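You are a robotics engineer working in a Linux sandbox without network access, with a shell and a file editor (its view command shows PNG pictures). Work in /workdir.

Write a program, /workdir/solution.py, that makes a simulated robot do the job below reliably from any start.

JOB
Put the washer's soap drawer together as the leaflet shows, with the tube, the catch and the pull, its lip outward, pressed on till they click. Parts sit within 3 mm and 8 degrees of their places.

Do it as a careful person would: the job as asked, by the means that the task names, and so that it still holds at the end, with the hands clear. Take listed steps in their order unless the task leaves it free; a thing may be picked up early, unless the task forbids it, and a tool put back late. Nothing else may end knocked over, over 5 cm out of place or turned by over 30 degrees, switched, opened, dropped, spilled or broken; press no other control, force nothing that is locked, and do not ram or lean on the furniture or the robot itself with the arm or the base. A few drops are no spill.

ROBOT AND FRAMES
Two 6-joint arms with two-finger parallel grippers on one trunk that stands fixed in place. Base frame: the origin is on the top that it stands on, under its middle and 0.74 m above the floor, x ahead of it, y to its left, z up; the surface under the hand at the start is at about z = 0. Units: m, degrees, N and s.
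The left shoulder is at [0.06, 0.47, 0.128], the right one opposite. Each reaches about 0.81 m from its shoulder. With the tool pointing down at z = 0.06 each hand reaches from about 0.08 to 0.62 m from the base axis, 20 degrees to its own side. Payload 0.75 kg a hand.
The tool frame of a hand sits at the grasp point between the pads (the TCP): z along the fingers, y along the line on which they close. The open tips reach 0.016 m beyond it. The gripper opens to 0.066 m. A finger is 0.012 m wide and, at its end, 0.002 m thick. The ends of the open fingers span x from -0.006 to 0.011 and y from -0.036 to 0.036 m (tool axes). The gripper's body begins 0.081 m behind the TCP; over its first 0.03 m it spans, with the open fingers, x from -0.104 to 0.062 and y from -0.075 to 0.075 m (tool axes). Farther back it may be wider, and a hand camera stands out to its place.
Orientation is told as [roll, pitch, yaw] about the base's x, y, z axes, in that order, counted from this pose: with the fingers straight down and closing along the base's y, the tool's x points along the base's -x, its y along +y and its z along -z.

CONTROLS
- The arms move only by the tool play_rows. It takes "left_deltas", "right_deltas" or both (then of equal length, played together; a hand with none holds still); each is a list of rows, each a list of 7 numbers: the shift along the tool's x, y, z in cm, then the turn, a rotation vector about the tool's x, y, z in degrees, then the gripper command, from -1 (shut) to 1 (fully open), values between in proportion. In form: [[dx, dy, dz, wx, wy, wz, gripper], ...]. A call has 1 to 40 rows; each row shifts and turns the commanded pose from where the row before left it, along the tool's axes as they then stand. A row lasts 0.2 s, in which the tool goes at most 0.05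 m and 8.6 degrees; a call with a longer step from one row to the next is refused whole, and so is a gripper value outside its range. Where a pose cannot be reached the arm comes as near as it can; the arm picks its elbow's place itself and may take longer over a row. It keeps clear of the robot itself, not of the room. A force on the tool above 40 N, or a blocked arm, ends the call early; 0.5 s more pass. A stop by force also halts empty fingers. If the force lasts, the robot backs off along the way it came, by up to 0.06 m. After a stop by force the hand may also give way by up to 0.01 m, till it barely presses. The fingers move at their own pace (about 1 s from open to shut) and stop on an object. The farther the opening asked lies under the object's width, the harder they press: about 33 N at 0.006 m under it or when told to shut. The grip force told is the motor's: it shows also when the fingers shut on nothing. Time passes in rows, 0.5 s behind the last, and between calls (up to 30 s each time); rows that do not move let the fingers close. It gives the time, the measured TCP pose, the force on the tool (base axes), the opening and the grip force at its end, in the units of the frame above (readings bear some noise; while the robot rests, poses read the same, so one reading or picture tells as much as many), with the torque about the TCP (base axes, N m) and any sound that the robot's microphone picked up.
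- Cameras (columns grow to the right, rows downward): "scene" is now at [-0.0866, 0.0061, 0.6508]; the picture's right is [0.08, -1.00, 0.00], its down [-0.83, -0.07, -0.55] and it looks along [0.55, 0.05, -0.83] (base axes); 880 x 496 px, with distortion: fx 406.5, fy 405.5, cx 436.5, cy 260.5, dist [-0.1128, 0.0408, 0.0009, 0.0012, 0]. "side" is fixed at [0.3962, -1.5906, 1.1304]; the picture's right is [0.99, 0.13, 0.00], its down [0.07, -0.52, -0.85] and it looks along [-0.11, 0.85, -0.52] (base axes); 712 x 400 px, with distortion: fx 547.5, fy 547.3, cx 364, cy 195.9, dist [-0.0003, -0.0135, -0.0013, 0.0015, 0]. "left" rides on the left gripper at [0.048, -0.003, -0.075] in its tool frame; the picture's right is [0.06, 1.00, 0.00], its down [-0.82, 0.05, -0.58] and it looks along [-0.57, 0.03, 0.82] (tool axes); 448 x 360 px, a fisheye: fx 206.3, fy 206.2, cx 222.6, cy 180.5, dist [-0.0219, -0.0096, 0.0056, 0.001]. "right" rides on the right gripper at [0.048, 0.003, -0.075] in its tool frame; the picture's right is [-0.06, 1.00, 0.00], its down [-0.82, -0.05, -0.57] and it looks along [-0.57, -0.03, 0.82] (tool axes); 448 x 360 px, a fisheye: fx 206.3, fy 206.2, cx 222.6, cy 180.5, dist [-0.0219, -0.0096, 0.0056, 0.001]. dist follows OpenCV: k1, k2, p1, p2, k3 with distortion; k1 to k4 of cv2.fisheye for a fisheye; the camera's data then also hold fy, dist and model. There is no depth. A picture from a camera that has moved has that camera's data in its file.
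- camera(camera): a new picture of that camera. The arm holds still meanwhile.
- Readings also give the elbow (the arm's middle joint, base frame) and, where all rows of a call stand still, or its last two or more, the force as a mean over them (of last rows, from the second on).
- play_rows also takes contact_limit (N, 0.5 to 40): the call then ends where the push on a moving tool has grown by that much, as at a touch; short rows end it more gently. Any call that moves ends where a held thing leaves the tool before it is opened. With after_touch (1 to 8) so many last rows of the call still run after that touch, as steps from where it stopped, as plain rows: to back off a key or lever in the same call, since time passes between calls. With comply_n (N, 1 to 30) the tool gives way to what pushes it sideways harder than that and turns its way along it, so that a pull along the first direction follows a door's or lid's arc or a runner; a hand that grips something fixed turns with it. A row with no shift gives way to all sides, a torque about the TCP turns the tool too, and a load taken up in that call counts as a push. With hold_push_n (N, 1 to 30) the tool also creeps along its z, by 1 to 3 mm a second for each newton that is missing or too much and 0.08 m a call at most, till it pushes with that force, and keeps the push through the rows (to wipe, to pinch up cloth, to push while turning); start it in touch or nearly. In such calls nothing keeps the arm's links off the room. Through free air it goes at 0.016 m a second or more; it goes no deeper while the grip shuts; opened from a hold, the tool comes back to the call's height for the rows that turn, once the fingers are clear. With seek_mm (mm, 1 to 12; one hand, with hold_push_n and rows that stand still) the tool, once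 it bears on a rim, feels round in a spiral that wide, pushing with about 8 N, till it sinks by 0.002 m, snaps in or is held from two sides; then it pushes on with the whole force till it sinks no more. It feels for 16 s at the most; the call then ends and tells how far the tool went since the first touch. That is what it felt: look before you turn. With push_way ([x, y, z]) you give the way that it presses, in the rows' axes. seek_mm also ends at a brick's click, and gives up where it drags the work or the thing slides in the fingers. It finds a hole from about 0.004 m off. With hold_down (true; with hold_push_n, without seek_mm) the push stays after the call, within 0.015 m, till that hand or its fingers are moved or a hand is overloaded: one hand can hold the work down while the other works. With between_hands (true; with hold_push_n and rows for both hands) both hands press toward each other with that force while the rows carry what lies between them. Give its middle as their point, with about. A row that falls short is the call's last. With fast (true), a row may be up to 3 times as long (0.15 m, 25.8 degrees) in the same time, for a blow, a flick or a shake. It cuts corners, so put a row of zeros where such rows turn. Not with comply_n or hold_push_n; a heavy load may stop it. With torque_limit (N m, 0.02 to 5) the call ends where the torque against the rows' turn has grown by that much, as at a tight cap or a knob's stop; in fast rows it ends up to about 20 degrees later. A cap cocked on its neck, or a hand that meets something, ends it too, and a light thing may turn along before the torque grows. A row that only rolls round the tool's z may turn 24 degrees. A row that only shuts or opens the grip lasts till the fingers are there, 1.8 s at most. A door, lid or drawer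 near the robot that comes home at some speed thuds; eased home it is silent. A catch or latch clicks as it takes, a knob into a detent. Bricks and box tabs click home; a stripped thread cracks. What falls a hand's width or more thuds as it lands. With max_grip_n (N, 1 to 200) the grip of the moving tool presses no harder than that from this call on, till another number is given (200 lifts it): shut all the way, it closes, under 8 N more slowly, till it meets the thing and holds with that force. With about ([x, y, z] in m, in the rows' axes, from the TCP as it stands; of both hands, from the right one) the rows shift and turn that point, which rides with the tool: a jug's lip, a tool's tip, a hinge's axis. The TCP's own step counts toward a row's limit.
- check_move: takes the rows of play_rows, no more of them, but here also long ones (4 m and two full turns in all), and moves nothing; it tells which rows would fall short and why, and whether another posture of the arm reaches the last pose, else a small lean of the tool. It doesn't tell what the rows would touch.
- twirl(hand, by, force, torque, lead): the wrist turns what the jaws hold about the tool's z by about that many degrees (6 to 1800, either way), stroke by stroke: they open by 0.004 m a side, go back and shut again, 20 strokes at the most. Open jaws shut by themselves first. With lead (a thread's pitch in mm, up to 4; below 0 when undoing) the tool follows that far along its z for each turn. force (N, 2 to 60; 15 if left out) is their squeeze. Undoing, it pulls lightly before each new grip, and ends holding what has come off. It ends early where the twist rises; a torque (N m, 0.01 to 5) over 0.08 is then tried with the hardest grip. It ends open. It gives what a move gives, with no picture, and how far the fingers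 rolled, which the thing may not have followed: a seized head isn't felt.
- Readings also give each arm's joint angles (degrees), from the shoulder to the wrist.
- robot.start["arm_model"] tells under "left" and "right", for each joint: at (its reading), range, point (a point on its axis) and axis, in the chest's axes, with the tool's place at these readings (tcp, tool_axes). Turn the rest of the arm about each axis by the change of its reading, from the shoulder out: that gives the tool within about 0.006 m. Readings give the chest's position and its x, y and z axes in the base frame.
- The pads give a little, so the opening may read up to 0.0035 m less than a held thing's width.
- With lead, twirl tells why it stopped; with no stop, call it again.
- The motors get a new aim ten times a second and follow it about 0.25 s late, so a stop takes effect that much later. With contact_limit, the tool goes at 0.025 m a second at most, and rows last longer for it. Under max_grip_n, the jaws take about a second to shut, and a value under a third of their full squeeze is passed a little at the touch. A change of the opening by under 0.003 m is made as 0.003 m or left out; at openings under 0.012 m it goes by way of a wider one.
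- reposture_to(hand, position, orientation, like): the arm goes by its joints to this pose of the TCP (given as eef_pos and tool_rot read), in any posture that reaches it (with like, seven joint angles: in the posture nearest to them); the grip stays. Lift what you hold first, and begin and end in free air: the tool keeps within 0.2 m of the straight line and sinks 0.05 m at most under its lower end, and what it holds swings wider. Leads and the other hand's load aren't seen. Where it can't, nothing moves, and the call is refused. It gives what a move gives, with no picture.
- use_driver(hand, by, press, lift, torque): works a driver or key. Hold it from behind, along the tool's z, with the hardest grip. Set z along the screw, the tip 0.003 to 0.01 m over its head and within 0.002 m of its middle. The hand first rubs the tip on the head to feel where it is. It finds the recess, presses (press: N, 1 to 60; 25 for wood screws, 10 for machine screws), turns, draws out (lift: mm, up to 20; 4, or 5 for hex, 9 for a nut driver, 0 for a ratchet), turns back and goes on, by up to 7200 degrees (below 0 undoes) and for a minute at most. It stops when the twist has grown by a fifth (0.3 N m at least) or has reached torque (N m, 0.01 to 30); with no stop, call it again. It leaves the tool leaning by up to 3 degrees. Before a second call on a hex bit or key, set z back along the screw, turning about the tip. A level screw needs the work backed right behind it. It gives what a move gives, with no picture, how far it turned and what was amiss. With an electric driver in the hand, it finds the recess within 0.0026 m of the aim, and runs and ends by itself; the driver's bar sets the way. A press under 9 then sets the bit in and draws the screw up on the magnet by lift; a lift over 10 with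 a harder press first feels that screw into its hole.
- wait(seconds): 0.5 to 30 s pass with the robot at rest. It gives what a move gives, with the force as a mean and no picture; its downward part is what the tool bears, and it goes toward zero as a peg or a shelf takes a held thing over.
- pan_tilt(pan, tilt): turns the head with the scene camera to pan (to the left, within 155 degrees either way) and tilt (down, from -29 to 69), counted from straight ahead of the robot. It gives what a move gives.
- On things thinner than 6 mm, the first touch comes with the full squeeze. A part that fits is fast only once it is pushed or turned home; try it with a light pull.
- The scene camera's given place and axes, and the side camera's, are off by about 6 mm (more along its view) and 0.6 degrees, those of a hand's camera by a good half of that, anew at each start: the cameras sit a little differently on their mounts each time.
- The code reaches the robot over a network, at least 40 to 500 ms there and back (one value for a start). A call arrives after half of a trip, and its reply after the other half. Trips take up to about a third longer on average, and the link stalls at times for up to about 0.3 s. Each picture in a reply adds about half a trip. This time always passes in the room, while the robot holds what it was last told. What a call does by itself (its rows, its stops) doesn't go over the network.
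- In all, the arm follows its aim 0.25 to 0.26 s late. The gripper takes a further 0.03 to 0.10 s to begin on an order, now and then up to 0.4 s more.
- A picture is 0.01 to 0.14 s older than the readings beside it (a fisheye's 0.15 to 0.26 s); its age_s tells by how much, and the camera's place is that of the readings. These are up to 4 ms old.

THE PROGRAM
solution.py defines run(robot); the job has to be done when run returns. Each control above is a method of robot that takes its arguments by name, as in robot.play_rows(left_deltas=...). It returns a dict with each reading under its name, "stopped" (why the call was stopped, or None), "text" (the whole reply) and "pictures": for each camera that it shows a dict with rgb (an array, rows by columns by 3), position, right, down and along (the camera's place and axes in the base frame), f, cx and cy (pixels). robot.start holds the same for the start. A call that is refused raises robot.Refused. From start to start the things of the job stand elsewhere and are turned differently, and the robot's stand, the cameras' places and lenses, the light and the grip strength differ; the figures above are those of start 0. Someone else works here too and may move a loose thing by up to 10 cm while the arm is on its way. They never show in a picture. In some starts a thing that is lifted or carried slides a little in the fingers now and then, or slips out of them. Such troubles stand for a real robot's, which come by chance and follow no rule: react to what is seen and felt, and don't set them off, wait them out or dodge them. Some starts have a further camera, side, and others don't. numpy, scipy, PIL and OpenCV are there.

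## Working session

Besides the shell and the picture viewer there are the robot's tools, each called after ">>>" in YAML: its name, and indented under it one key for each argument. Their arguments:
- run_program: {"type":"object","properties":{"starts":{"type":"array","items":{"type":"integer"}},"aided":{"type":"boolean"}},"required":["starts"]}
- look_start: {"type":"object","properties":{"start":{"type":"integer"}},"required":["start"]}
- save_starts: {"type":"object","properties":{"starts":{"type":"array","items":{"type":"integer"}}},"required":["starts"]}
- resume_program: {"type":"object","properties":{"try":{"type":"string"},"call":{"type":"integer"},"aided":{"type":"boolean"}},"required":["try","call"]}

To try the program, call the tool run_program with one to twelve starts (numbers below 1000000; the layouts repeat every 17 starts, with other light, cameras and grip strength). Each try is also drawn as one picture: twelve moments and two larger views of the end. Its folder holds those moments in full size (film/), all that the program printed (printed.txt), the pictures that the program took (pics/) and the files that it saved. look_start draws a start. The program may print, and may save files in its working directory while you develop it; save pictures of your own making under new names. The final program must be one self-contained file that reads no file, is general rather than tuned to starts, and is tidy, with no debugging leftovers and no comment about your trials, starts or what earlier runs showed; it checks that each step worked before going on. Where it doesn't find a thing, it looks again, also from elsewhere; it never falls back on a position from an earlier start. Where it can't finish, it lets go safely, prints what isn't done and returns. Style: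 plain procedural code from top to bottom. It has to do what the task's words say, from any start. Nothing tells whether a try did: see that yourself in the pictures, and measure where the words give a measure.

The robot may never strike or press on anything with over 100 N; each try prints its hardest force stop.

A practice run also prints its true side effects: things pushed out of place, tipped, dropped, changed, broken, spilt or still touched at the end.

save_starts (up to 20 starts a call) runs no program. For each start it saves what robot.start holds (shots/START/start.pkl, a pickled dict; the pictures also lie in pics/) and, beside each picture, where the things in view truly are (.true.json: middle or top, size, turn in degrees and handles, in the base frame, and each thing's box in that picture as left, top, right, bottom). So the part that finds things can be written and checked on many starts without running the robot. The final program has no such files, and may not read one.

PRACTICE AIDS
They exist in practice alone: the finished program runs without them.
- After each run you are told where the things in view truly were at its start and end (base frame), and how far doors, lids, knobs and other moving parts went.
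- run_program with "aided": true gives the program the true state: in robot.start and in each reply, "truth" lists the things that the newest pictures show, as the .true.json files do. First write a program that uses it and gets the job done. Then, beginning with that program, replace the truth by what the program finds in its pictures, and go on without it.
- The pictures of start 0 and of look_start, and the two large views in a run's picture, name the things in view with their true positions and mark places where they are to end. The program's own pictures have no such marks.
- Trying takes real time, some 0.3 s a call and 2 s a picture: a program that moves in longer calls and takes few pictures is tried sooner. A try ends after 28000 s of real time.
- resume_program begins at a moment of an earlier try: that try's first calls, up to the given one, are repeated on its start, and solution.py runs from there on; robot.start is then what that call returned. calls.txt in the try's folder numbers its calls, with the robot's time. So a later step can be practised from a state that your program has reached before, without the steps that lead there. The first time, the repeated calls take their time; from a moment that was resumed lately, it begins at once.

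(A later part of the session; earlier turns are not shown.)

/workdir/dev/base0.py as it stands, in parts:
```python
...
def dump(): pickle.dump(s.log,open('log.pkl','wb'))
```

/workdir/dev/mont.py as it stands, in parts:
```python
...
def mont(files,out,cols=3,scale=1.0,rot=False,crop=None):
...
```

View /workdir/pics/m.png

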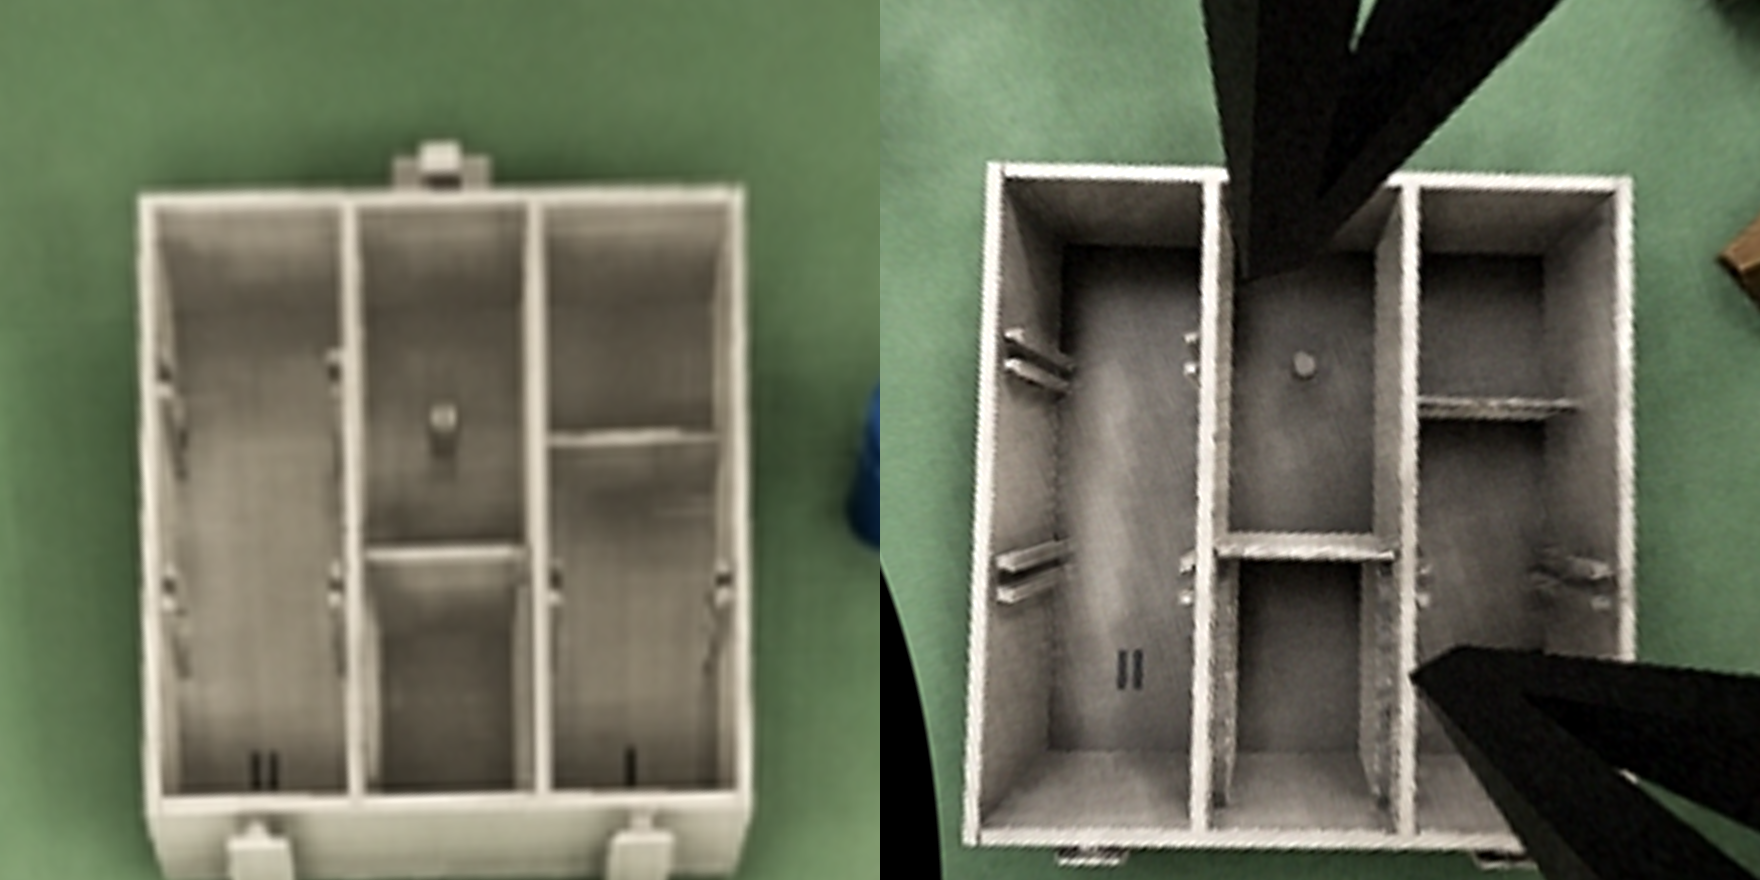

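```bash
cd /workdir; cat > dev/vis0.py <<'EOF'
import numpy as np, cv2, pickle
from scipy.spatial.transform import Rotation as Rot
from scipy.spatial import ConvexHull
np.set_printoptions(precision=3,suppress=True,linewidth=200)
def frame(R=None,p=(0,0,0)):
    T=np.eye(4); T[:3,3]=p
    if R is not None: T[:3,:3]=R
    return T
def rot(v): return Rot.from_rotvec(v).as_matrix()
def rz(d): return rot([0,0,np.radians(d)])
def inv(T): return frame(T[:3,:3].T,-T[:3,:3].T@T[:3,3])
def apply(T,P): return np.asarray(P)@T[:3,:3].T+T[:3,3]
def twist(x): return frame(rot(x[3:6]),x[:3])
def untwist(T): return np.r_[T[:3,3],Rot.from_matrix(T[:3,:3]).as_rotvec()]
def box(x0,x1,y0,y1,z0,z1): return np.array([[x,y,z] for x in (x0,x1) for y in (y0,y1) for z in (z0,z1)])/1000
def cyl(x,y,r,z0,z1,n=24):
    a=np.arange(n)*2*np.pi/n
    return np.array([[x+r*np.cos(t),y+r*np.sin(t),z] for z in (z0,z1) for t in a])/1000
def hull_of(V):
    H=ConvexHull(V); eq=H.equations
    planes=eq[np.unique(np.round(eq,5)+0.0,axis=0,return_index=True)[1]]
    E=[]
    for i,nb in enumerate(H.neighbors):
        for k,j in enumerate(nb):
            if j>i and eq[i,:3]@eq[j,:3]<0.9995:
                a,b=np.delete(H.simplices[i],k); E.append((a,b,eq[i,:3],eq[j,:3]))
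    return planes,E
def make_model(solids,step=0.002):
    hs=[hull_of(V) for V in solids]
    rows=[];off=0;eid=0
    for si,(V,(pl,E)) in enumerate(zip(solids,hs)):
        for a,b,n1,n2 in E:
            d=V[b]-V[a];L=np.linalg.norm(d);n=max(1,int(round(L/step)))
            for t in (np.arange(n)+.5)/n: rows.append([*(V[a]+t*d),*(d/L),*n1,*n2,off+a,off+b,t,si,eid])
            eid+=1
        off+=len(V)
    A=np.array(rows)
    m={'planes':[h[0] for h in hs],'solids':solids}
    P,n1,n2=A[:,:3],A[:,6:9],A[:,9:12]
    e=2e-4; c=(n1*n2).sum(1)[:,None]
    u1=n2-c*n1; u1/=np.linalg.norm(u1,axis=1)[:,None]; u2=n1-c*n2; u2/=np.linalg.norm(u2,axis=1)[:,None]
    keep=~(inside(m,P+e*(n1-u1))|inside(m,P+e*(n2-u2))|inside(m,P+e*(n1+n2))|inside(m,P+e*(2*u1-0.5*n1))|inside(m,P+e*(2*u2-0.5*n2)))
    A=A[keep]
    m.update(P=A[:,:3],T=A[:,3:6],n1=A[:,6:9],n2=A[:,9:12],ia=A[:,12].astype(int),ib=A[:,13].astype(int),t=A[:,14],solid=A[:,15].astype(int),edge=A[:,16].astype(int),u1=u1[keep],u2=u2[keep])
    return m
def inside(m,P):
    return np.any([(P@pl[:,:3].T+pl[:,3]).max(1)<0 for pl in m['planes']],0)
def hits(m,eye,P,lo=0.0,hi=1.0):
    out=np.zeros(len(P),bool)
    for pl in m['planes']:
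        a=pl[:,:3]@eye+pl[:,3]; b=(P-eye)@pl[:,:3].T
        t=-a/np.where(np.abs(b)<1e-12,1e-12,b)
        out|=np.where(b<0,t,lo).max(1).clip(lo)<np.where(b>=0,t,hi).min(1).clip(None,hi)
    return out
def project(c,X):
    k=c['dist']
    if c['model']=='fisheye':
        r=np.hypot(X[...,0],X[...,1])+1e-12; t=np.arctan2(r,X[...,2]); t2=t*t
        g=t*(1+t2*(k[0]+t2*(k[1]+t2*(k[2]+t2*k[3]))))/r
        x,y=X[...,0]*g,X[...,1]*g
    else:
        z=np.maximum(X[...,2],1e-3); a,b=X[...,0]/z,X[...,1]/z; r2=a*a+b*b
        g=1+r2*(k[0]+r2*(k[1]+r2*k[4]))
        x=a*g+2*k[2]*a*b+k[3]*(r2+2*a*a); y=b*g+k[2]*(r2+2*b*b)+2*k[3]*a*b
    return np.stack([c['f']*x+c['cx'],c['fy']*y+c['cy']],-1)
def campose(c): return frame(np.stack([c['right'],c['down'],c['along']],1),c['position'])
def sample(img,uv):
    sh=uv.shape[:-1]; u=uv.reshape(-1,2).astype(np.float32); n=len(u); pad=-n%1000
    u=np.vstack([u,np.zeros((pad,2),np.float32)]).reshape(-1,1000,2)
    o=cv2.remap(img,u,None,cv2.INTER_CUBIC,borderMode=cv2.BORDER_REPLICATE)
    return o.reshape(n+pad,-1)[:n].reshape(sh+img.shape[2:])
def visible(m,c,T,free=None):
    """T: model in camera. returns idx, uv, normal (pointing away from the shown face / from face 1), kind"""
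    eye=inv(T)[:3,3]; v=eye-m['P']; v/=np.linalg.norm(v,axis=1)[:,None]
    a,b=(v*m['n1']).sum(1),(v*m['n2']).sum(1)
    sharp=(m['n1']*m['n2']).sum(1)<0.85
    sil=a*b<0
    i=np.flatnonzero(sil|(sharp&(a>0)&(b>0)))
    i=i[~hits(m,eye,m['P'][i]+2e-4*(m['n1'][i]+m['n2'][i]))]
    uv=project(c,apply(T,m['P'][i])); tg=project(c,apply(T,m['P'][i]+1e-4*m['T'][i]))-uv
    ln=np.linalg.norm(tg,axis=1)+1e-12; nr=np.stack([-tg[:,1],tg[:,0]],1)/ln[:,None]
    first=np.where(sil[i],a[i]>0,m['n1'][i,2]>=m['n2'][i,2])
    u=np.where(first[:,None],m['u1'][i],m['u2'][i]); nf=np.where(first[:,None],m['n1'][i],m['n2'][i])
    o=project(c,apply(T,m['P'][i]+1e-4*u))-uv
    nr*=np.sign((o*nr).sum(1)+1e-15)[:,None]
    H,W=c['rgb'].shape[:2]
    k=(uv[:,0]>3)&(uv[:,0]<W-4)&(uv[:,1]>3)&(uv[:,1]<H-4)
    if free is not None: k[k]=free[uv[k,1].round().astype(int),uv[k,0].round().astype(int)]>0
    return dict(i=i[k],uv=uv[k],nr=nr[k],sil=sil[i][k],nf=nf[k],ln=ln[k]*1e4,fa=np.minimum(np.abs(a),np.abs(b))[i][k])
def draw(c,items,sc=3,crop=None,gam=0.7,free=None):
    im=cv2.resize((255*(c['rgb'][:,:,::-1]/255.)**gam).astype(np.uint8),None,fx=sc,fy=sc,interpolation=cv2.INTER_CUBIC)
    for m,T in items:
        e=visible(m,c,T,free)
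        for u,s_ in zip(e['uv'],e['sil']): cv2.circle(im,tuple(((u+.5)*sc*16-8).astype(int)),12,(0,0,255) if s_ else (255,0,255),-1,cv2.LINE_AA,4)
    if crop: im=im[crop[1]*sc:crop[3]*sc,crop[0]*sc:crop[2]*sc]
    return im
def dark_free(c):
    g=cv2.GaussianBlur(c['rgb'].max(2),(0,0),1.0); d=(g<32).astype(np.uint8)
    d=cv2.morphologyEx(d,cv2.MORPH_OPEN,np.ones((5,5),np.uint8))
    n,lab=cv2.connectedComponents(d); d=np.isin(lab,[l for l in (lab[-2,2],lab[-2,-2],lab[2,2],lab[2,-2]) if l>0]).astype(np.uint8)
    return 1-cv2.dilate(d,np.ones((9,9),np.uint8))
def find(img,e,L,pol=None,smooth=1.5):
    """offset along the normal of the best edge; pol=+1: inside is brighter"""
    s=np.arange(-L-1,L+1.01,0.5); tg=np.stack([e['nr'][:,1],-e['nr'][:,0]],1)
    pr=np.mean([sample(img,e['uv'][:,None]+s[None,:,None]*e['nr'][:,None]+t*tg[:,None]) for t in (-smooth,0,smooth)],0)
    if pr.ndim==2: pr=pr[...,None]
    d=pr[:,2:]-pr[:,:-2]; s=s[1:-1]
    g=np.linalg.norm(d,axis=2)
    if pol is not None: g=np.where(pol[:,None]*d.sum(2)>0,0,g)
    pk=(g[:,1:-1]>=g[:,:-2])&(g[:,1:-1]>g[:,2:])
    sc=np.where(pk,g[:,1:-1]*np.exp(-0.5*(s[1:-1]/(0.7*L))**2),0)
    j=sc.argmax(1)+1; r=np.arange(len(j)); a,b,c_=g[r,j-1],g[r,j],g[r,j+1]
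    return s[j]+0.25*(a-c_)/np.minimum(a-2*b+c_,-1e-6),np.where(sc.max(1)>0,b,0),np.sign(-d.sum(2)[r,j])
def jac(c,T,P,nr):
    X=apply(T,P); uv=project(c,X)
    G=np.stack([((project(c,X+1e-5*d)-uv)*nr).sum(1)*1e5 for d in np.eye(3)],1)@T[:3,:3]
    return np.hstack([G,np.cross(P,G)])
EOF
cat > dev/body0.py <<'EOF'
BP=dict(W=78,Y=78,w=3,fl=3,lx=22.5,lw=3,cy0=-12,cy1=-9,cz=40,gx=19.5,gz=34,gz0=30,ry0=22,ry1=25,rz=30,rib=3,ribz=40,s1=-20,s2=33,sg=2.5,rw=2.5,py=30,pr=3.5,pz=13,bx=13,by=95,bz=30,kx=4.5,k0=82,k1=91,kz=40,tx=50,ts=2,th=8,t0=82,t1=85,tz=40,ts_z=40)
def body_solids(p):
    g=type('o',(),p); W,Y,w=g.W,g.Y,g.w; lo=g.lx+g.lw
    S=[box(-W,-W+w,-Y,Y,0,44),box(W-w,W,-Y,Y,0,44),box(-W+w,W-w,-Y,-Y+w,0,44),box(-W+w,W-w,Y-w,Y,0,44),
       box(-lo,-g.lx,-Y+w,Y-w,0,44),box(g.lx,lo,-Y+w,Y-w,0,44),box(-W+w,W-w,-Y+w,Y-w,0,g.fl),
       box(-g.lx,g.lx,g.cy0,g.cy1,0,g.cz),box(-g.lx,-g.gx,-Y+w,g.cy0,g.gz0,g.gz),box(g.gx,g.lx,-Y+w,g.cy0,g.gz0,g.gz),
       box(lo,W-w,g.ry0,g.ry1,0,g.rz),cyl(0,g.py,g.pr,0,g.pz),box(-g.bx,g.bx,Y,g.by,0,g.bz),box(-g.kx,g.kx,g.k0,g.k1,g.bz,g.kz)]
    for sx in (-1,1):
        S+=[box(sx*g.tx-g.ts,sx*g.tx+g.ts,-g.t0,-Y,0,g.ts_z),box(sx*g.tx-g.th,sx*g.tx+g.th,-g.t1,-g.t0,0,g.tz)]
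    for sx,y in ((-1,g.s1),(-1,g.s2),(1,g.s1)):
        for xa,xb in ((lo,lo+g.rib),(W-w-g.rib,W-w)):
            for sy in (-1,1): S.append(box(sx*xa,sx*xb,y+sy*g.sg,y+sy*(g.sg+g.rw),0,g.ribz))
    return S
EOF
cat > dev/t.py <<'EOF'
exec(open('dev/vis0.py').read()); exec(open('dev/body0.py').read())
import sys,time; sys.path.insert(0,'dev'); from mont import mont
rim=make_model(body_solids(BP)[:6],0.003); full=make_model(body_solids(BP))
def fit_rim(c,T):
    free=dark_free(c); img=c['rgb'][...,[0,2]].mean(2).astype(np.float32)
    e=visible(rim,c,T,free); k=rim['P'][e['i'],2]>0.0439
    # shift search
    g=cv2.GaussianBlur(img,(0,0),1.5); ridge=(g-cv2.GaussianBlur(img,(0,0),5))*free
    best=[]
    sh=np.stack(np.meshgrid(np.arange(-40,41,2.),np.arange(-40,41,2.)),-1).reshape(-1,2)
    for a in (-4,-2,0,2,4):
      for dz in (-0.008,0,0.008):
        T1=T@twist([0,0,dz,0,0,np.radians(a)])
        uv=project(c,apply(T1,rim['P'][e['i'][k]][::3]))
        sc=sample(ridge,uv[None]+sh[:,None]).sum(1); j=sc.argmax(); best.append((sc[j],a,dz,*sh[j]))
    _,a,dz,du,dv=max(best)
    T=frame(rot([-dv/c['f'],du/c['f'],0]))@T@twist([0,0,dz,0,0,np.radians(a)])
    for L in (8,6,5,4,3,2,2,2):
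        e=visible(rim,c,T,free); k=(rim['P'][e['i'],2]>0.0439)&(e['nf'][:,2]>0.9); e={a:b[k] for a,b in e.items()}
        r,w,_=find(img,e,L,np.ones(len(e['i']))); J=jac(c,T,rim['P'][e['i']],e['nr']); x=np.zeros(6)
        for it in range(5):
            ww=np.minimum(w/10,1)/(1+((r-J@x)/(L/4))**2)
            x=np.linalg.solve((J.T*ww)@J+np.diag([1e3]*3+[10]*3),(J.T*ww)@r)
        T=T@twist(x)
    return T,np.mean((np.abs(r-J@x)<0.8)&(w>5)),len(r)
OBS=[]
for run,ctr,yaw in (('004_start8',[0.259,-0.006,0],67),('004_start10',[0.287,-0.032,0],-16)):
    L=pickle.load(open(f'runs/{run}/log.pkl','rb')); B=frame(rz(yaw),ctr)@frame(None,[0,-0.005,0])
    for i,d in enumerate(L):
        if not d['tag'].startswith('soap drawer body'): continue
        c=d['pictures'][d['cam']]; T,q,n=fit_rim(c,inv(campose(c))@B)
        OBS.append(dict(run=run,i=i,c=c,T=T,q=q,n=n,B=B,hand=d['cam'],last=d['last']))
print([(o['i'],round(o['q'],2)) for o in OBS])
pickle.dump(OBS,open('dev/obs.pkl','wb'))
mont([draw(o['c'],[(full,o['T'])],3,(70,0,370,260)) for o in OBS if o['run']=='004_start8' and o['i'] in (19,27)],'pics/m.png',2)
EOF
time python3 dev/t.py
```

```text
[(1, np.float64(0.76)), (2, np.float64(0.65)), (3, np.float64(0.74)), (4, np.float64(0.74)), (5, np.float64(0.78)), (6, np.float64(0.7)), (7, np.float64(0.7)), (8, np.float64(0.8)), (9, np.float64(0.82)), (10, np.float64(0.76)), (11, np.float64(0.74)), (12, np.float64(0.82)), (13, np.float64(0.66)), (14, np.float64(0.84)), (15, np.float64(0.83)), (16, np.float64(0.75)), (17, np.float64(0.42)), (18, np.float64(0.88)), (19, np.float64(0.92)), (20, np.float64(0.82)), (21, np.float64(0.85)), (22, np.float64(0.83)), (23, np.float64(0.93)), (24, np.float64(0.77)), (25, np.float64(0.64)), (26, np.float64(0.8)), (27, np.float64(0.68)), (28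, np.float64(0.71)), (29, np.float64(0.7)), (30, np.float64(0.66)), (31, np.float64(0.75)), (32, np.float64(0.87)), (33, np.float64(0.84)), (34, np.float64(0.76)), (35, np.float64(0.67)), (36, np.float64(0.75)), (91, np.float64(0.81)), (92, np.float64(0.66)), (93, np.float64(0.84)), (94, np.float64(0.67)), (95, np.float64(0.67)), (96, np.float64(0.64)), (97, np.float64(0.74)), (98, np.float64(0.53)), (99, np.float64(0.39)), (100, np.float64(0.54)), (101, np.float64(0.8)), (102, np.float64(0.7)), (103, np.float64(0.63)), (104, np.float64(0.71)), (105, np.float64(0.81)), (106, np.float64(0.92)), (107, np.float64(0.45)), (108, np.float64(0.45)), (109, np.float64(0.7)), (110, np.float64(0.79)), (111, np.float64(0.72)), (112, np.float64(0.69)), (113, np.float64(0.79)), (114, np.float64(0.64)), (115, np.float64(0.73)), (116, np.float64(0.66)), (117, np.float64(0.34)), (118, np.float64(0.55)), (119, np.float64(0.67)), (120, np.float64(0.81)), (121, np.float64(0.7)), (122, np.float64(0.61)), (123, np.float64(0.49)), (124, np.float64(0.76)), (1, np.float64(0.83)), (2, np.float64(0.61)), (3, np.float64(0.78)), (4, np.float64(0.71)), (5, np.float64(0.72)), (6, np.float64(0.73)), (7, np.float64(0.77)), (8, np.float64(0.68)), (9, np.float64(0.72)), (10, np.float64(0.71)), (11, np.float64(0.75)), (12, np.float64(0.63)), (13, np.float64(0.73)), (14, np.float64(0.6)), (15, np.float64(0.7)), (16, np.float64(0.77)), (17, np.float64(0.82)), (18, np.float64(0.9)), (19, np.float64(0.66)), (20, np.float64(0.67)), (21, np.float64(0.81)), (22, np.float64(0.83)), (23, np.float64(0.8)), (24, np.float64(0.8)), (25, np.float64(0.7)), (26, np.float64(0.61)), (27, np.float64(0.81)), (28, np.float64(0.77)), (29, np.float64(0.83)), (30, np.float64(0.61)), (31, np.float64(0.72)), (32, np.float64(0.76)),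 (33, np.float64(0.62)), (34, np.float64(0.64)), (35, np.float64(0.71)), (36, np.float64(0.71)), (82, np.float64(0.63)), (83, np.float64(0.73)), (84, np.float64(0.65)), (85, np.float64(0.74)), (86, np.float64(0.68)), (87, np.float64(0.6)), (88, np.float64(0.61)), (89, np.float64(0.7)), (90, np.float64(0.68)), (91, np.float64(0.59)), (92, np.float64(0.77)), (93, np.float64(0.84)), (94, np.float64(0.73)), (95, np.float64(0.61)), (96, np.float64(0.62)), (97, np.float64(0.78)), (98, np.float64(0.61)), (99, np.float64(0.66)), (100, np.float64(0.65)), (101, np.float64(0.6))]
real	0m15.589s
user	0m17.629s
sys	0m2.041s
```

View /workdir/pics/m.png

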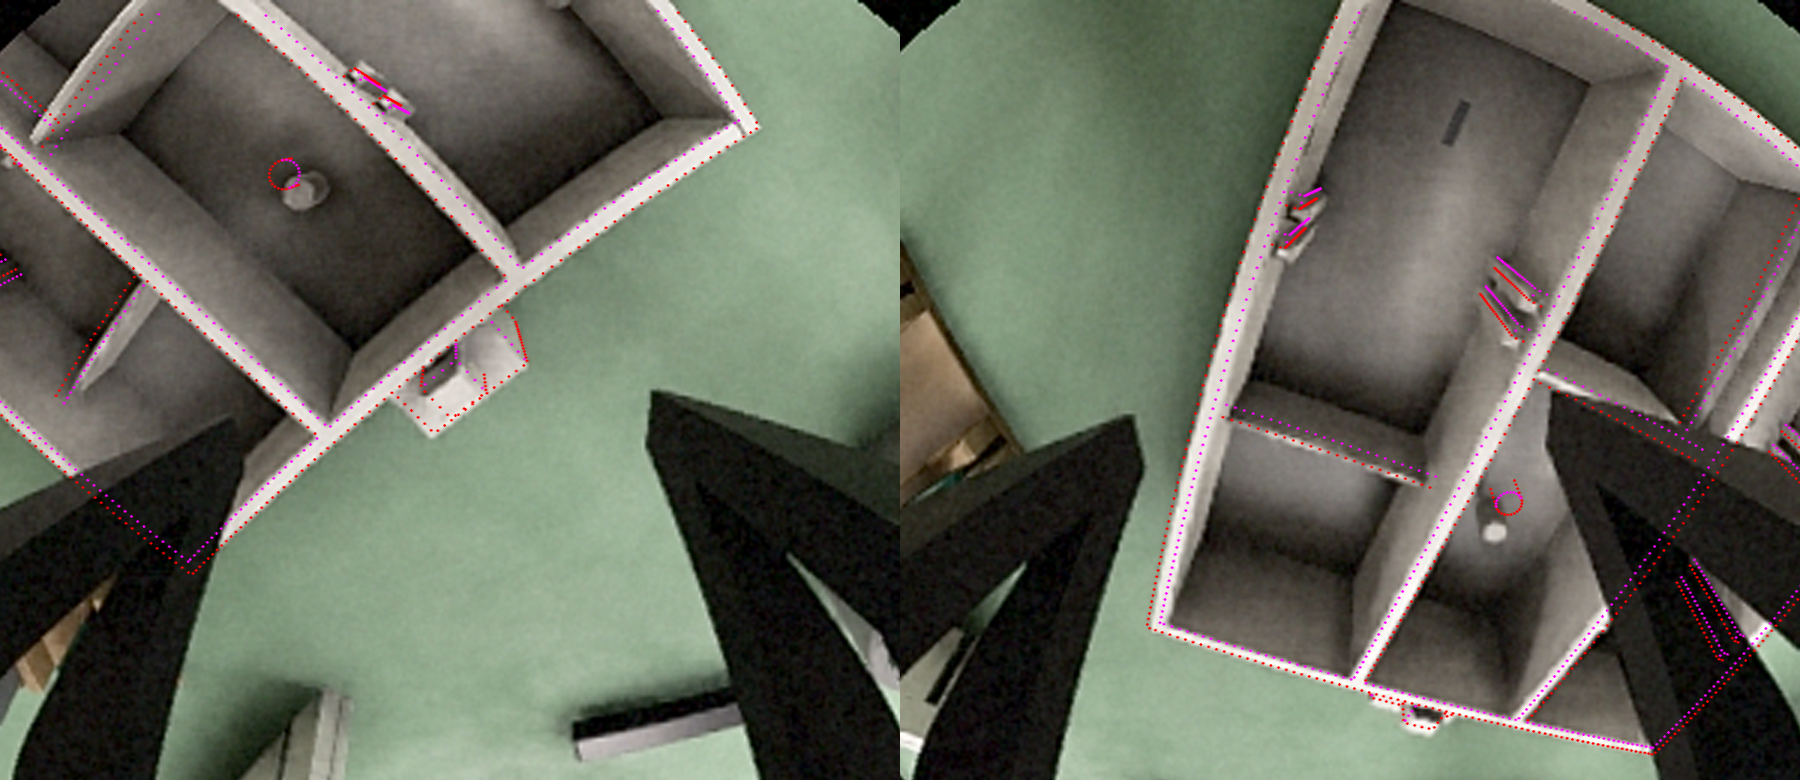

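```bash
cd /workdir; cat > dev/ba.py <<'EOF'
def ba(OBS,solids_fn,P0,names,Ls,sel=None,img_fn=None,pol_fn=None,intr=False,step=0.002,fixpose=False,prior=1.0,verbose=True,bias0=0.0,fitbias=True):
    P0=dict(P0); groups=sorted({(o['run'],o['hand']) for o in OBS}); G={g:np.array([0,0,0,0,0,bias0],float) for g in groups}
    for o in OBS:
        if 'c0' not in o: o['c0']=dict(o['c'])
        if 'free' not in o: o['free']=dark_free(o['c'])
    def cam(o,g):
        c=dict(o['c']); c['f']+=g[0]; c['fy']+=g[0]+g[4]; c['cx']+=g[1]; c['cy']+=g[2]; c['dist']=np.array(c['dist'])+[g[3]*0.01,0,0,0]; return c
    for L in Ls:
        m=make_model(solids_fn(P0),step); V0=np.vstack(m['solids']); D=[]
        for n in names:
            V=np.vstack(solids_fn({**P0,n:P0[n]+0.01})); dV=(V-V0)/0.01
            D.append(dV[m['ia']]*(1-m['t'][:,None])+dV[m['ib']]*m['t'][:,None])
        D=np.array(D).reshape(len(names),-1,3) if names else np.zeros((0,len(m['P']),3)); N=len(names)+6*len(groups); data=[]
        for o in OBS:
            gi=groups.index((o['run'],o['hand'])); g=G[groups[gi]]; c=cam(o,g)
            e=visible(m,c,o['T'],o['free'])
            if sel: k=sel(m,e); e={a:b[k] for a,b in e.items()}
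            if len(e['i'])<5: continue
            r,w,sg=find(img_fn(c),e,L,pol_fn(m,e) if pol_fn else None)
            P=m['P'][e['i']]; J=jac(c,o['T'],P,e['nr']); A=np.zeros((len(r),N))
            A[:,:len(names)]=np.einsum('nk,pnk->np',J[:,:3],D[:,e['i']])
            X=apply(o['T'],P)
            if intr:
                for k in range(5):
                    g2=g.copy(); g2[k]+=0.01; A[:,len(names)+6*gi+k]=((project(cam(o,g2),X)-e['uv'])*e['nr']).sum(1)/0.01
            if fitbias: A[:,len(names)+6*gi+5]=sg
            data.append([o,J,A,r-sg*g[5],w,np.zeros(6)])
        y=np.zeros(N)
        for it in range(5):
            H=np.diag([prior]*len(names)+[1.]*6*len(groups)); b=np.zeros(N); st=[]
            for o,J,A,r,w,x in data:
                ww=np.minimum(w/10,1)/(1+((r-J@x-A@y)/max(L/5,0.3))**2)**(2 if L<2.1 else 1)
                Hx=np.linalg.inv((J.T*ww)@J+np.diag([1e3]*3+[10]*3)*(1e12 if fixpose else 1)); B=(J.T*ww)@A; bx=(J.T*ww)@r
                H+=(A.T*ww)@A-B.T@Hx@B; b+=(A.T*ww)@r-B.T@Hx@bx; st.append((Hx,B,bx))
            y=np.linalg.solve(H,b)
            for d,(Hx,B,bx) in zip(data,st): d[5]=Hx@(bx-B@y)
        res=[]
        for o,J,A,r,w,x in data:
            o['T']=o['T']@twist(x); rr=r-J@x-A@y; o['q']=np.mean((np.abs(rr)<0.6)&(w>4)); res+=list(rr[w>8])
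        for n,v in zip(names,y): P0[n]+=v
        for gi,g in enumerate(groups): G[g]+=y[len(names)+6*gi:][:6]
    sd=np.sqrt(np.diag(np.linalg.inv(H)))
    if verbose: print(' '.join(f'{n}={P0[n]:.2f}({s:.2f})' for n,s in zip(names,sd)),'\n',G,'med res',np.median(np.abs(res)).round(3))
    for o in OBS: o['c']=cam(o,G[(o['run'],o['hand'])]); o['bias']=G[(o['run'],o['hand'])][5]
    return P0
def mosaic(OBS,m,org,ax,ay,nx,ny,res=0.0001,occ=True):
    X,Y=np.meshgrid((np.arange(nx)-nx/2)*res,-(np.arange(ny)-ny/2)*res)
    P=np.array(org)/1000+X[...,None]*ax+Y[...,None]*ay; n=np.cross(ax,ay); acc=0; W=0
    for o in OBS:
        eye=inv(o['T'])[:3,3]; v=eye-np.array(org)/1000; cs=v@n/np.linalg.norm(v)
        if cs<0.2: continue
        uv=project(o['c'],apply(o['T'],P)); w=(sample(np.pad(o['free'][2:-2,2:-2],2).astype(np.float32),uv)>0.9)*cs**2/(v@v)**2
        if occ:
            Ps=P[::5,::5]; h=hits(m,eye,(Ps+n*0.002).reshape(-1,3)).reshape(Ps.shape[:2]); w=w*(1-cv2.resize(h.astype(np.uint8),(nx,ny)))
        acc=acc+sample(o['c']['rgb'][...,::-1].astype(np.float32),uv)*w[...,None]; W=W+w
    im=acc/(W[...,None]+1e-9); lo,hi=np.percentile(im[W>0],[1,99.5]); im=np.clip((im-lo)/(hi-lo)*255,0,255).astype(np.uint8)
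    for k in range(-100,101,5):
        for a,vec,nn in ((0,ax,nx),(1,ay,ny)):
            t=(k-np.array(org)@vec)/1000/res; t=int(round(nn/2+(t if a==0 else -t)))
            if 0<=t<nn:
                cv2.line(im,(t,0) if a==0 else (0,t),(t,8) if a==0 else (8,t),(0,255,255)); cv2.putText(im,str(k),(t-8,20) if a==0 else (10,t+4),0,0.35,(0,255,255))
    return im
EOF
cat > dev/t.py <<'EOF'
exec(open('dev/vis0.py').read()); exec(open('dev/body0.py').read()); exec(open('dev/ba.py').read())
import sys,time; sys.path.insert(0,'dev'); from mont import mont
OBS=[o for o in pickle.load(open('dev/obs.pkl','rb')) if o['q']>0.58]
top=lambda m,e:(m['P'][e['i'],2]>0.0439)&(e['nf'][:,2]>0.9)
white=lambda c:c['rgb'][...,[0,2]].mean(2).astype(np.float32)
P=ba(OBS,lambda p:body_solids(p)[:6],BP,['Y','w','lx','lw'],[3,2,2,1.5,1.5],top,white,lambda m,e:np.ones(len(e['i'])),intr=True,step=0.003)
pickle.dump((OBS,P),open('dev/obs2.pkl','wb'))
m=make_model(body_solids(P)[:6]); ex,ey,ez=np.eye(3)
ims=[mosaic(OBS,m,[0,88,z],ex,ey,400,300) for z in (28,32,40,44)]+[mosaic(OBS,m,[50,-85,z],ex,ey,400,300) for z in (36,38,40,42)]+[mosaic(OBS,m,[0,35,z],ex,ey,400,300) for z in (3,12,15,18)]+[mosaic(OBS,m,[-32,33,z],ex,ey,400,300) for z in (36,38,40,42)]
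mont(ims,'pics/m.png',4)
EOF
time python3 dev/t.py
```

```text
Y=79.97(0.02) w=3.28(0.04) lx=22.46(0.03) lw=3.37(0.04) 
 {('004_start10', 'left'): array([ 0.158,  0.355, -0.835, -0.352, -0.076,  0.351]), ('004_start10', 'right'): array([ 0.164,  0.734, -0.416, -0.142, -0.136,  0.226]), ('004_start8', 'left'): array([ 0.043,  1.656,  0.149, -0.054, -0.063,  0.23 ]), ('004_start8', 'right'): array([ 0.014,  0.627, -0.129, -0.064, -0.153,  0.15 ])} med res 0.133
real	0m25.856s
user	0m28.220s
sys	0m2.255s
```

View /workdir/pics/m.png

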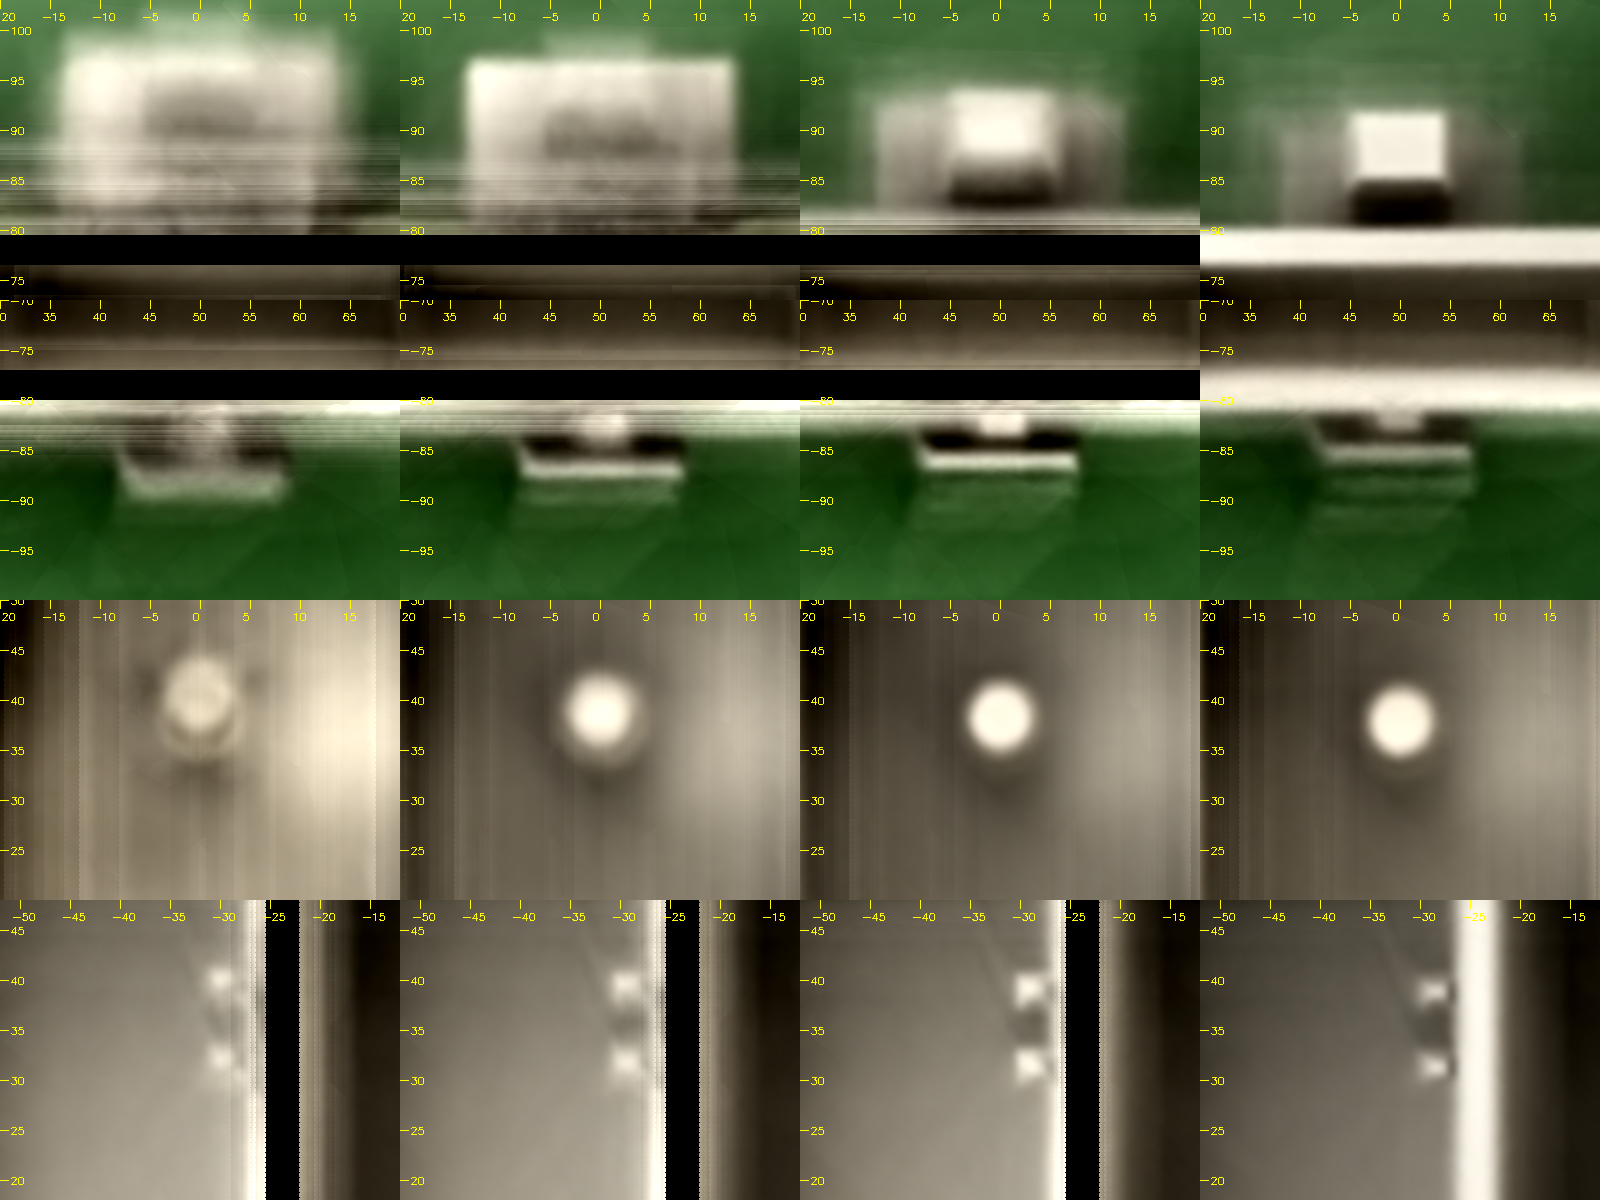

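```bash
cd /workdir; cat > dev/t.py <<'EOF'
exec(open('dev/vis0.py').read()); exec(open('dev/body0.py').read()); exec(open('dev/ba.py').read())
import sys,time; sys.path.insert(0,'dev'); from mont import mont
OBS,P=pickle.load(open('dev/obs2.pkl','rb'))
P.update(W=78.1,Y=80,w=3,lx=22.7,lw=3)
white=lambda c:c['rgb'][...,[0,2]].mean(2).astype(np.float32)
top=lambda m,e:(m['P'][e['i'],2]>0.0439)&(e['nf'][:,2]>0.9)
ba(OBS,lambda p:body_solids(p)[:6],P,[],[1.5],top,white,lambda m,e:np.ones(len(e['i'])),step=0.003)
pickle.dump((OBS,P),open('dev/obs2.pkl','wb'))
m=make_model(body_solids(P)[:6]); ex,ey,ez=np.eye(3)
ims=[mosaic(OBS,m,[15,-14,z],ex,ey,400,300) for z in (32,36,40,42)]+[mosaic(OBS,m,[50,24,z],ex,ey,400,300) for z in (24,27,30,33)]+[mosaic(OBS,m,[x,-18,41],ex,ey,400,300) for x in (-68,-32,32,68)]
ims+=[mosaic(OBS,m,[50,-86,30],ex,ez,400,300),mosaic(OBS,m,[57.5,-85,30],ey,ez,400,300),mosaic(OBS,m,[-22.7,-20,30],ey,ez,400,300),mosaic(OBS,m,[-75.1,-18,30],ey,ez,400,300)]
mont(ims,'pics/m.png',4)
EOF
time python3 dev/t.py
```

```text
 
 {('004_start10', 'left'): array([0.   , 0.   , 0.   , 0.   , 0.   , 0.476]), ('004_start10', 'right'): array([0.   , 0.   , 0.   , 0.   , 0.   , 0.363]), ('004_start8', 'left'): array([0.   , 0.   , 0.   , 0.   , 0.   , 0.383]), ('004_start8', 'right'): array([0.   , 0.   , 0.   , 0.   , 0.   , 0.311])} med res 0.132
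real	0m22.253s
user	0m24.210s
sys	0m2.661s
```

View /workdir/pics/m.png

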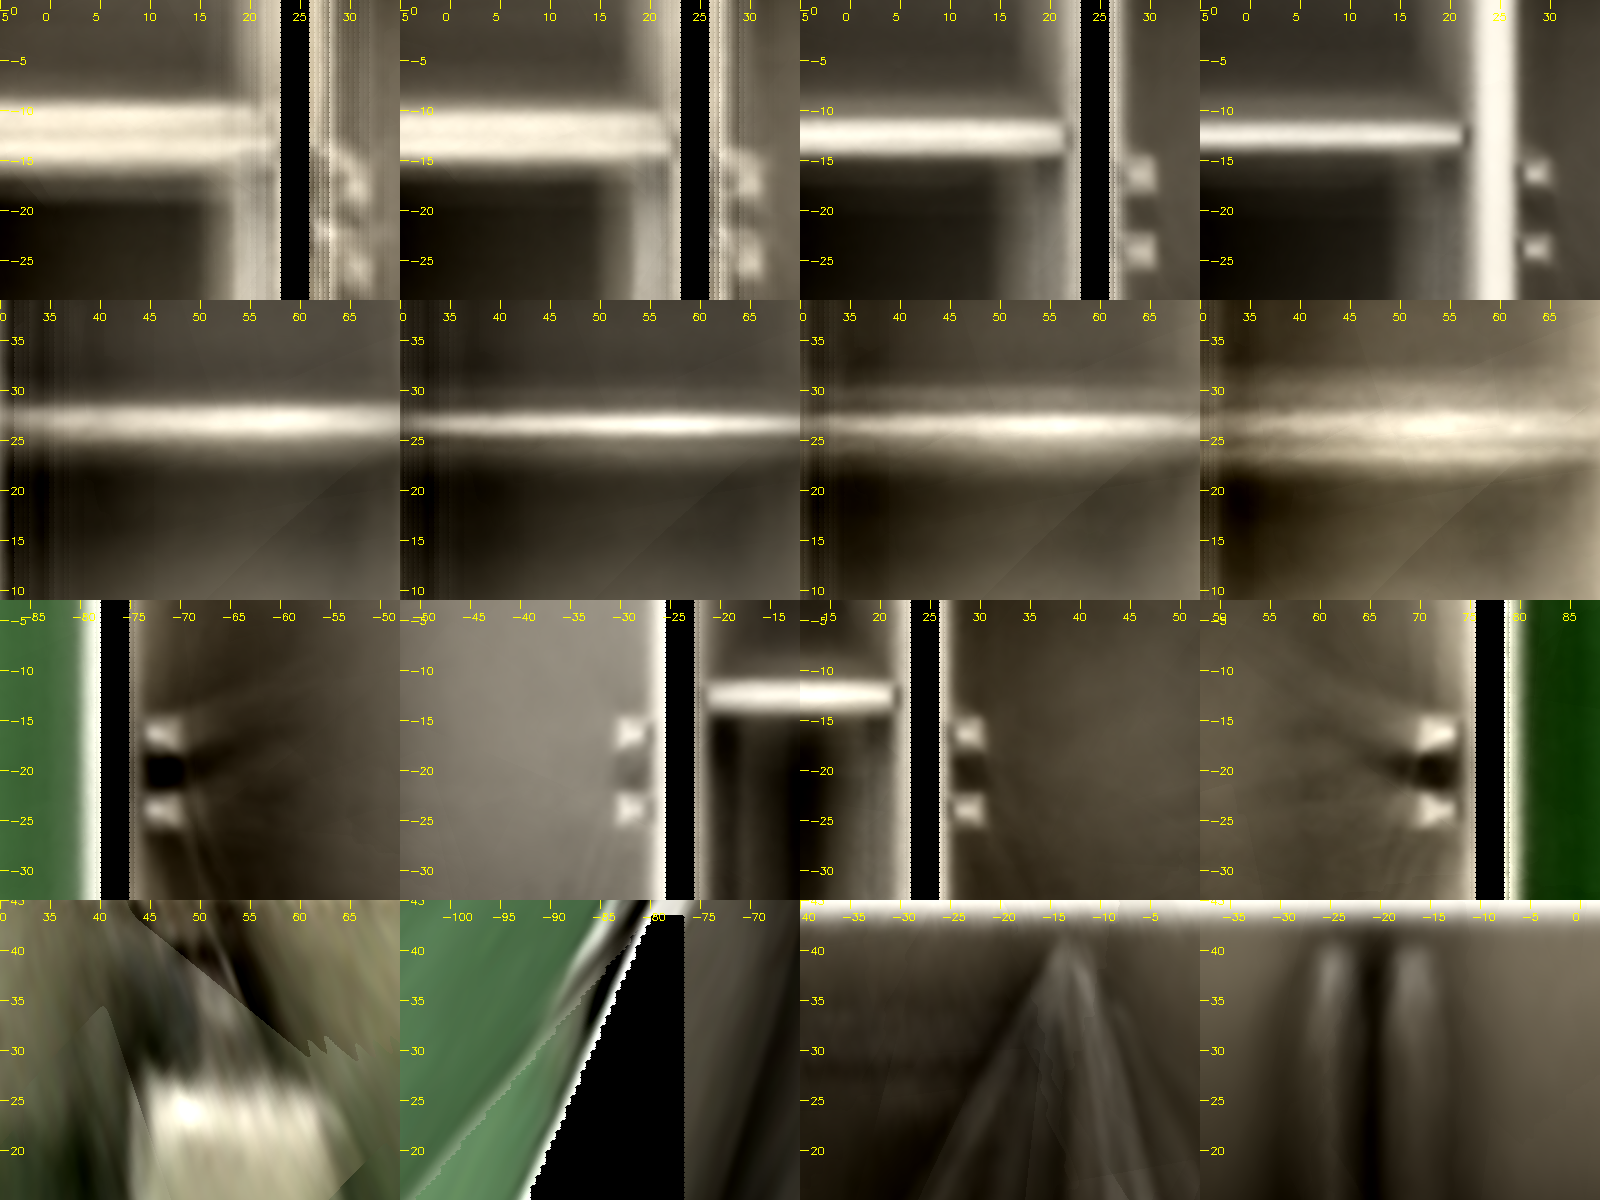

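```bash
cd /workdir; cat > dev/t.py <<'EOF'
exec(open('dev/vis0.py').read()); exec(open('dev/body0.py').read()); exec(open('dev/ba.py').read())
import sys,time; sys.path.insert(0,'dev'); from mont import mont
OBS,P=pickle.load(open('dev/obs2.pkl','rb'))
P.update(cy0=-13.6,cy1=-11.6,cz=42,gx=18.7,gz=33,gz0=30,ry0=25.6,ry1=27.6,rz=27,rib=4.5,ribz=41,s1=-20,s2=35,sg=2.6,rw=2.4,py=38,pr=3.3,pz=17,bx=13,by=97,bz=32,kx=4.6,k0=85,k1=92,kz=44,tx=50,ts=2.3,th=7.5,t0=84.5,t1=86.5,tz=40,ts_z=40)
top=lambda m,e:(e['nf'][:,2]>0.9)|e['sil']
white=lambda c:c['rgb'][...,[0,2]].mean(2).astype(np.float32)
pol=lambda m,e:(e['nf'][:,2]>0.9)*1.0
P=ba(OBS,body_solids,P,'cy0 cy1 cz gx gz ry0 ry1 rz rib ribz s1 s2 sg rw py pr pz bx by bz kx k0 k1 kz tx ts th t0 t1 tz ts_z'.split(),[2,1.5,1.5],top,white,pol,step=0.0015,fixpose=True)
pickle.dump((OBS,P),open('dev/obs3.pkl','wb'))
m=make_model(body_solids(P),0.001)
C=[]
for o in OBS:
    for sx in (-1,1):
        X=np.array([[sx*0.05,-0.085,0.028]]); uv=project(o['c'],apply(o['T'],X))[0]; v=inv(o['T'])[:3,3]-X[0]
        if 30<uv[0]<410 and 35<uv[1]<320 and o['free'][int(uv[1])-15:int(uv[1])+15,int(uv[0])-15:int(uv[0])+15].all() and v[1]<0: C.append((v[2],o,uv.astype(int)))
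C.sort(key=lambda x:x[0])
C=C[:6]
mont([draw(o['c'],it,5,(u[0]-30,u[1]-35,u[0]+30,u[1]+35),1) for w in (0,1) for _,o,u in C for it in [[(m,o['T'])]*w]],'pics/m.png',6)
EOF
time python3 dev/t.py
```

```text
cy0=-13.46(0.03) cy1=-11.63(0.03) cz=42.01(0.07) gx=18.90(0.02) gz=34.54(0.06) ry0=26.14(0.03) ry1=27.44(0.03) rz=26.23(0.07) rib=4.48(0.01) ribz=40.47(0.04) s1=-20.15(0.01) s2=35.14(0.02) sg=2.16(0.01) rw=3.18(0.02) py=38.17(0.04) pr=2.60(0.02) pz=16.16(0.09) bx=12.81(0.03) by=96.32(0.04) bz=33.74(0.07) kx=4.36(0.06) k0=85.62(0.06) k1=91.48(0.07) kz=44.13(0.09) tx=50.26(0.04) ts=1.92(0.05) th=8.08(0.04) t0=85.81(0.05) t1=86.85(0.04) tz=39.89(0.08) ts_z=40.40(0.13) 
 {('004_start10', 'left'): array([0.   , 0.   , 0.   , 0.   , 0.   , 0.489]), ('004_start10', 'right'): array([0.   , 0.   , 0.   , 0.   , 0.   , 0.388]), ('004_start8', 'left'): array([0.   , 0.   , 0.   , 0.   , 0.   , 0.405]), ('004_start8', 'right'): array([0.   , 0.   , 0.   , 0.   , 0.   , 0.337])} med res 0.179
real	0m13.323s
user	0m15.861s
sys	0m0.418s
```

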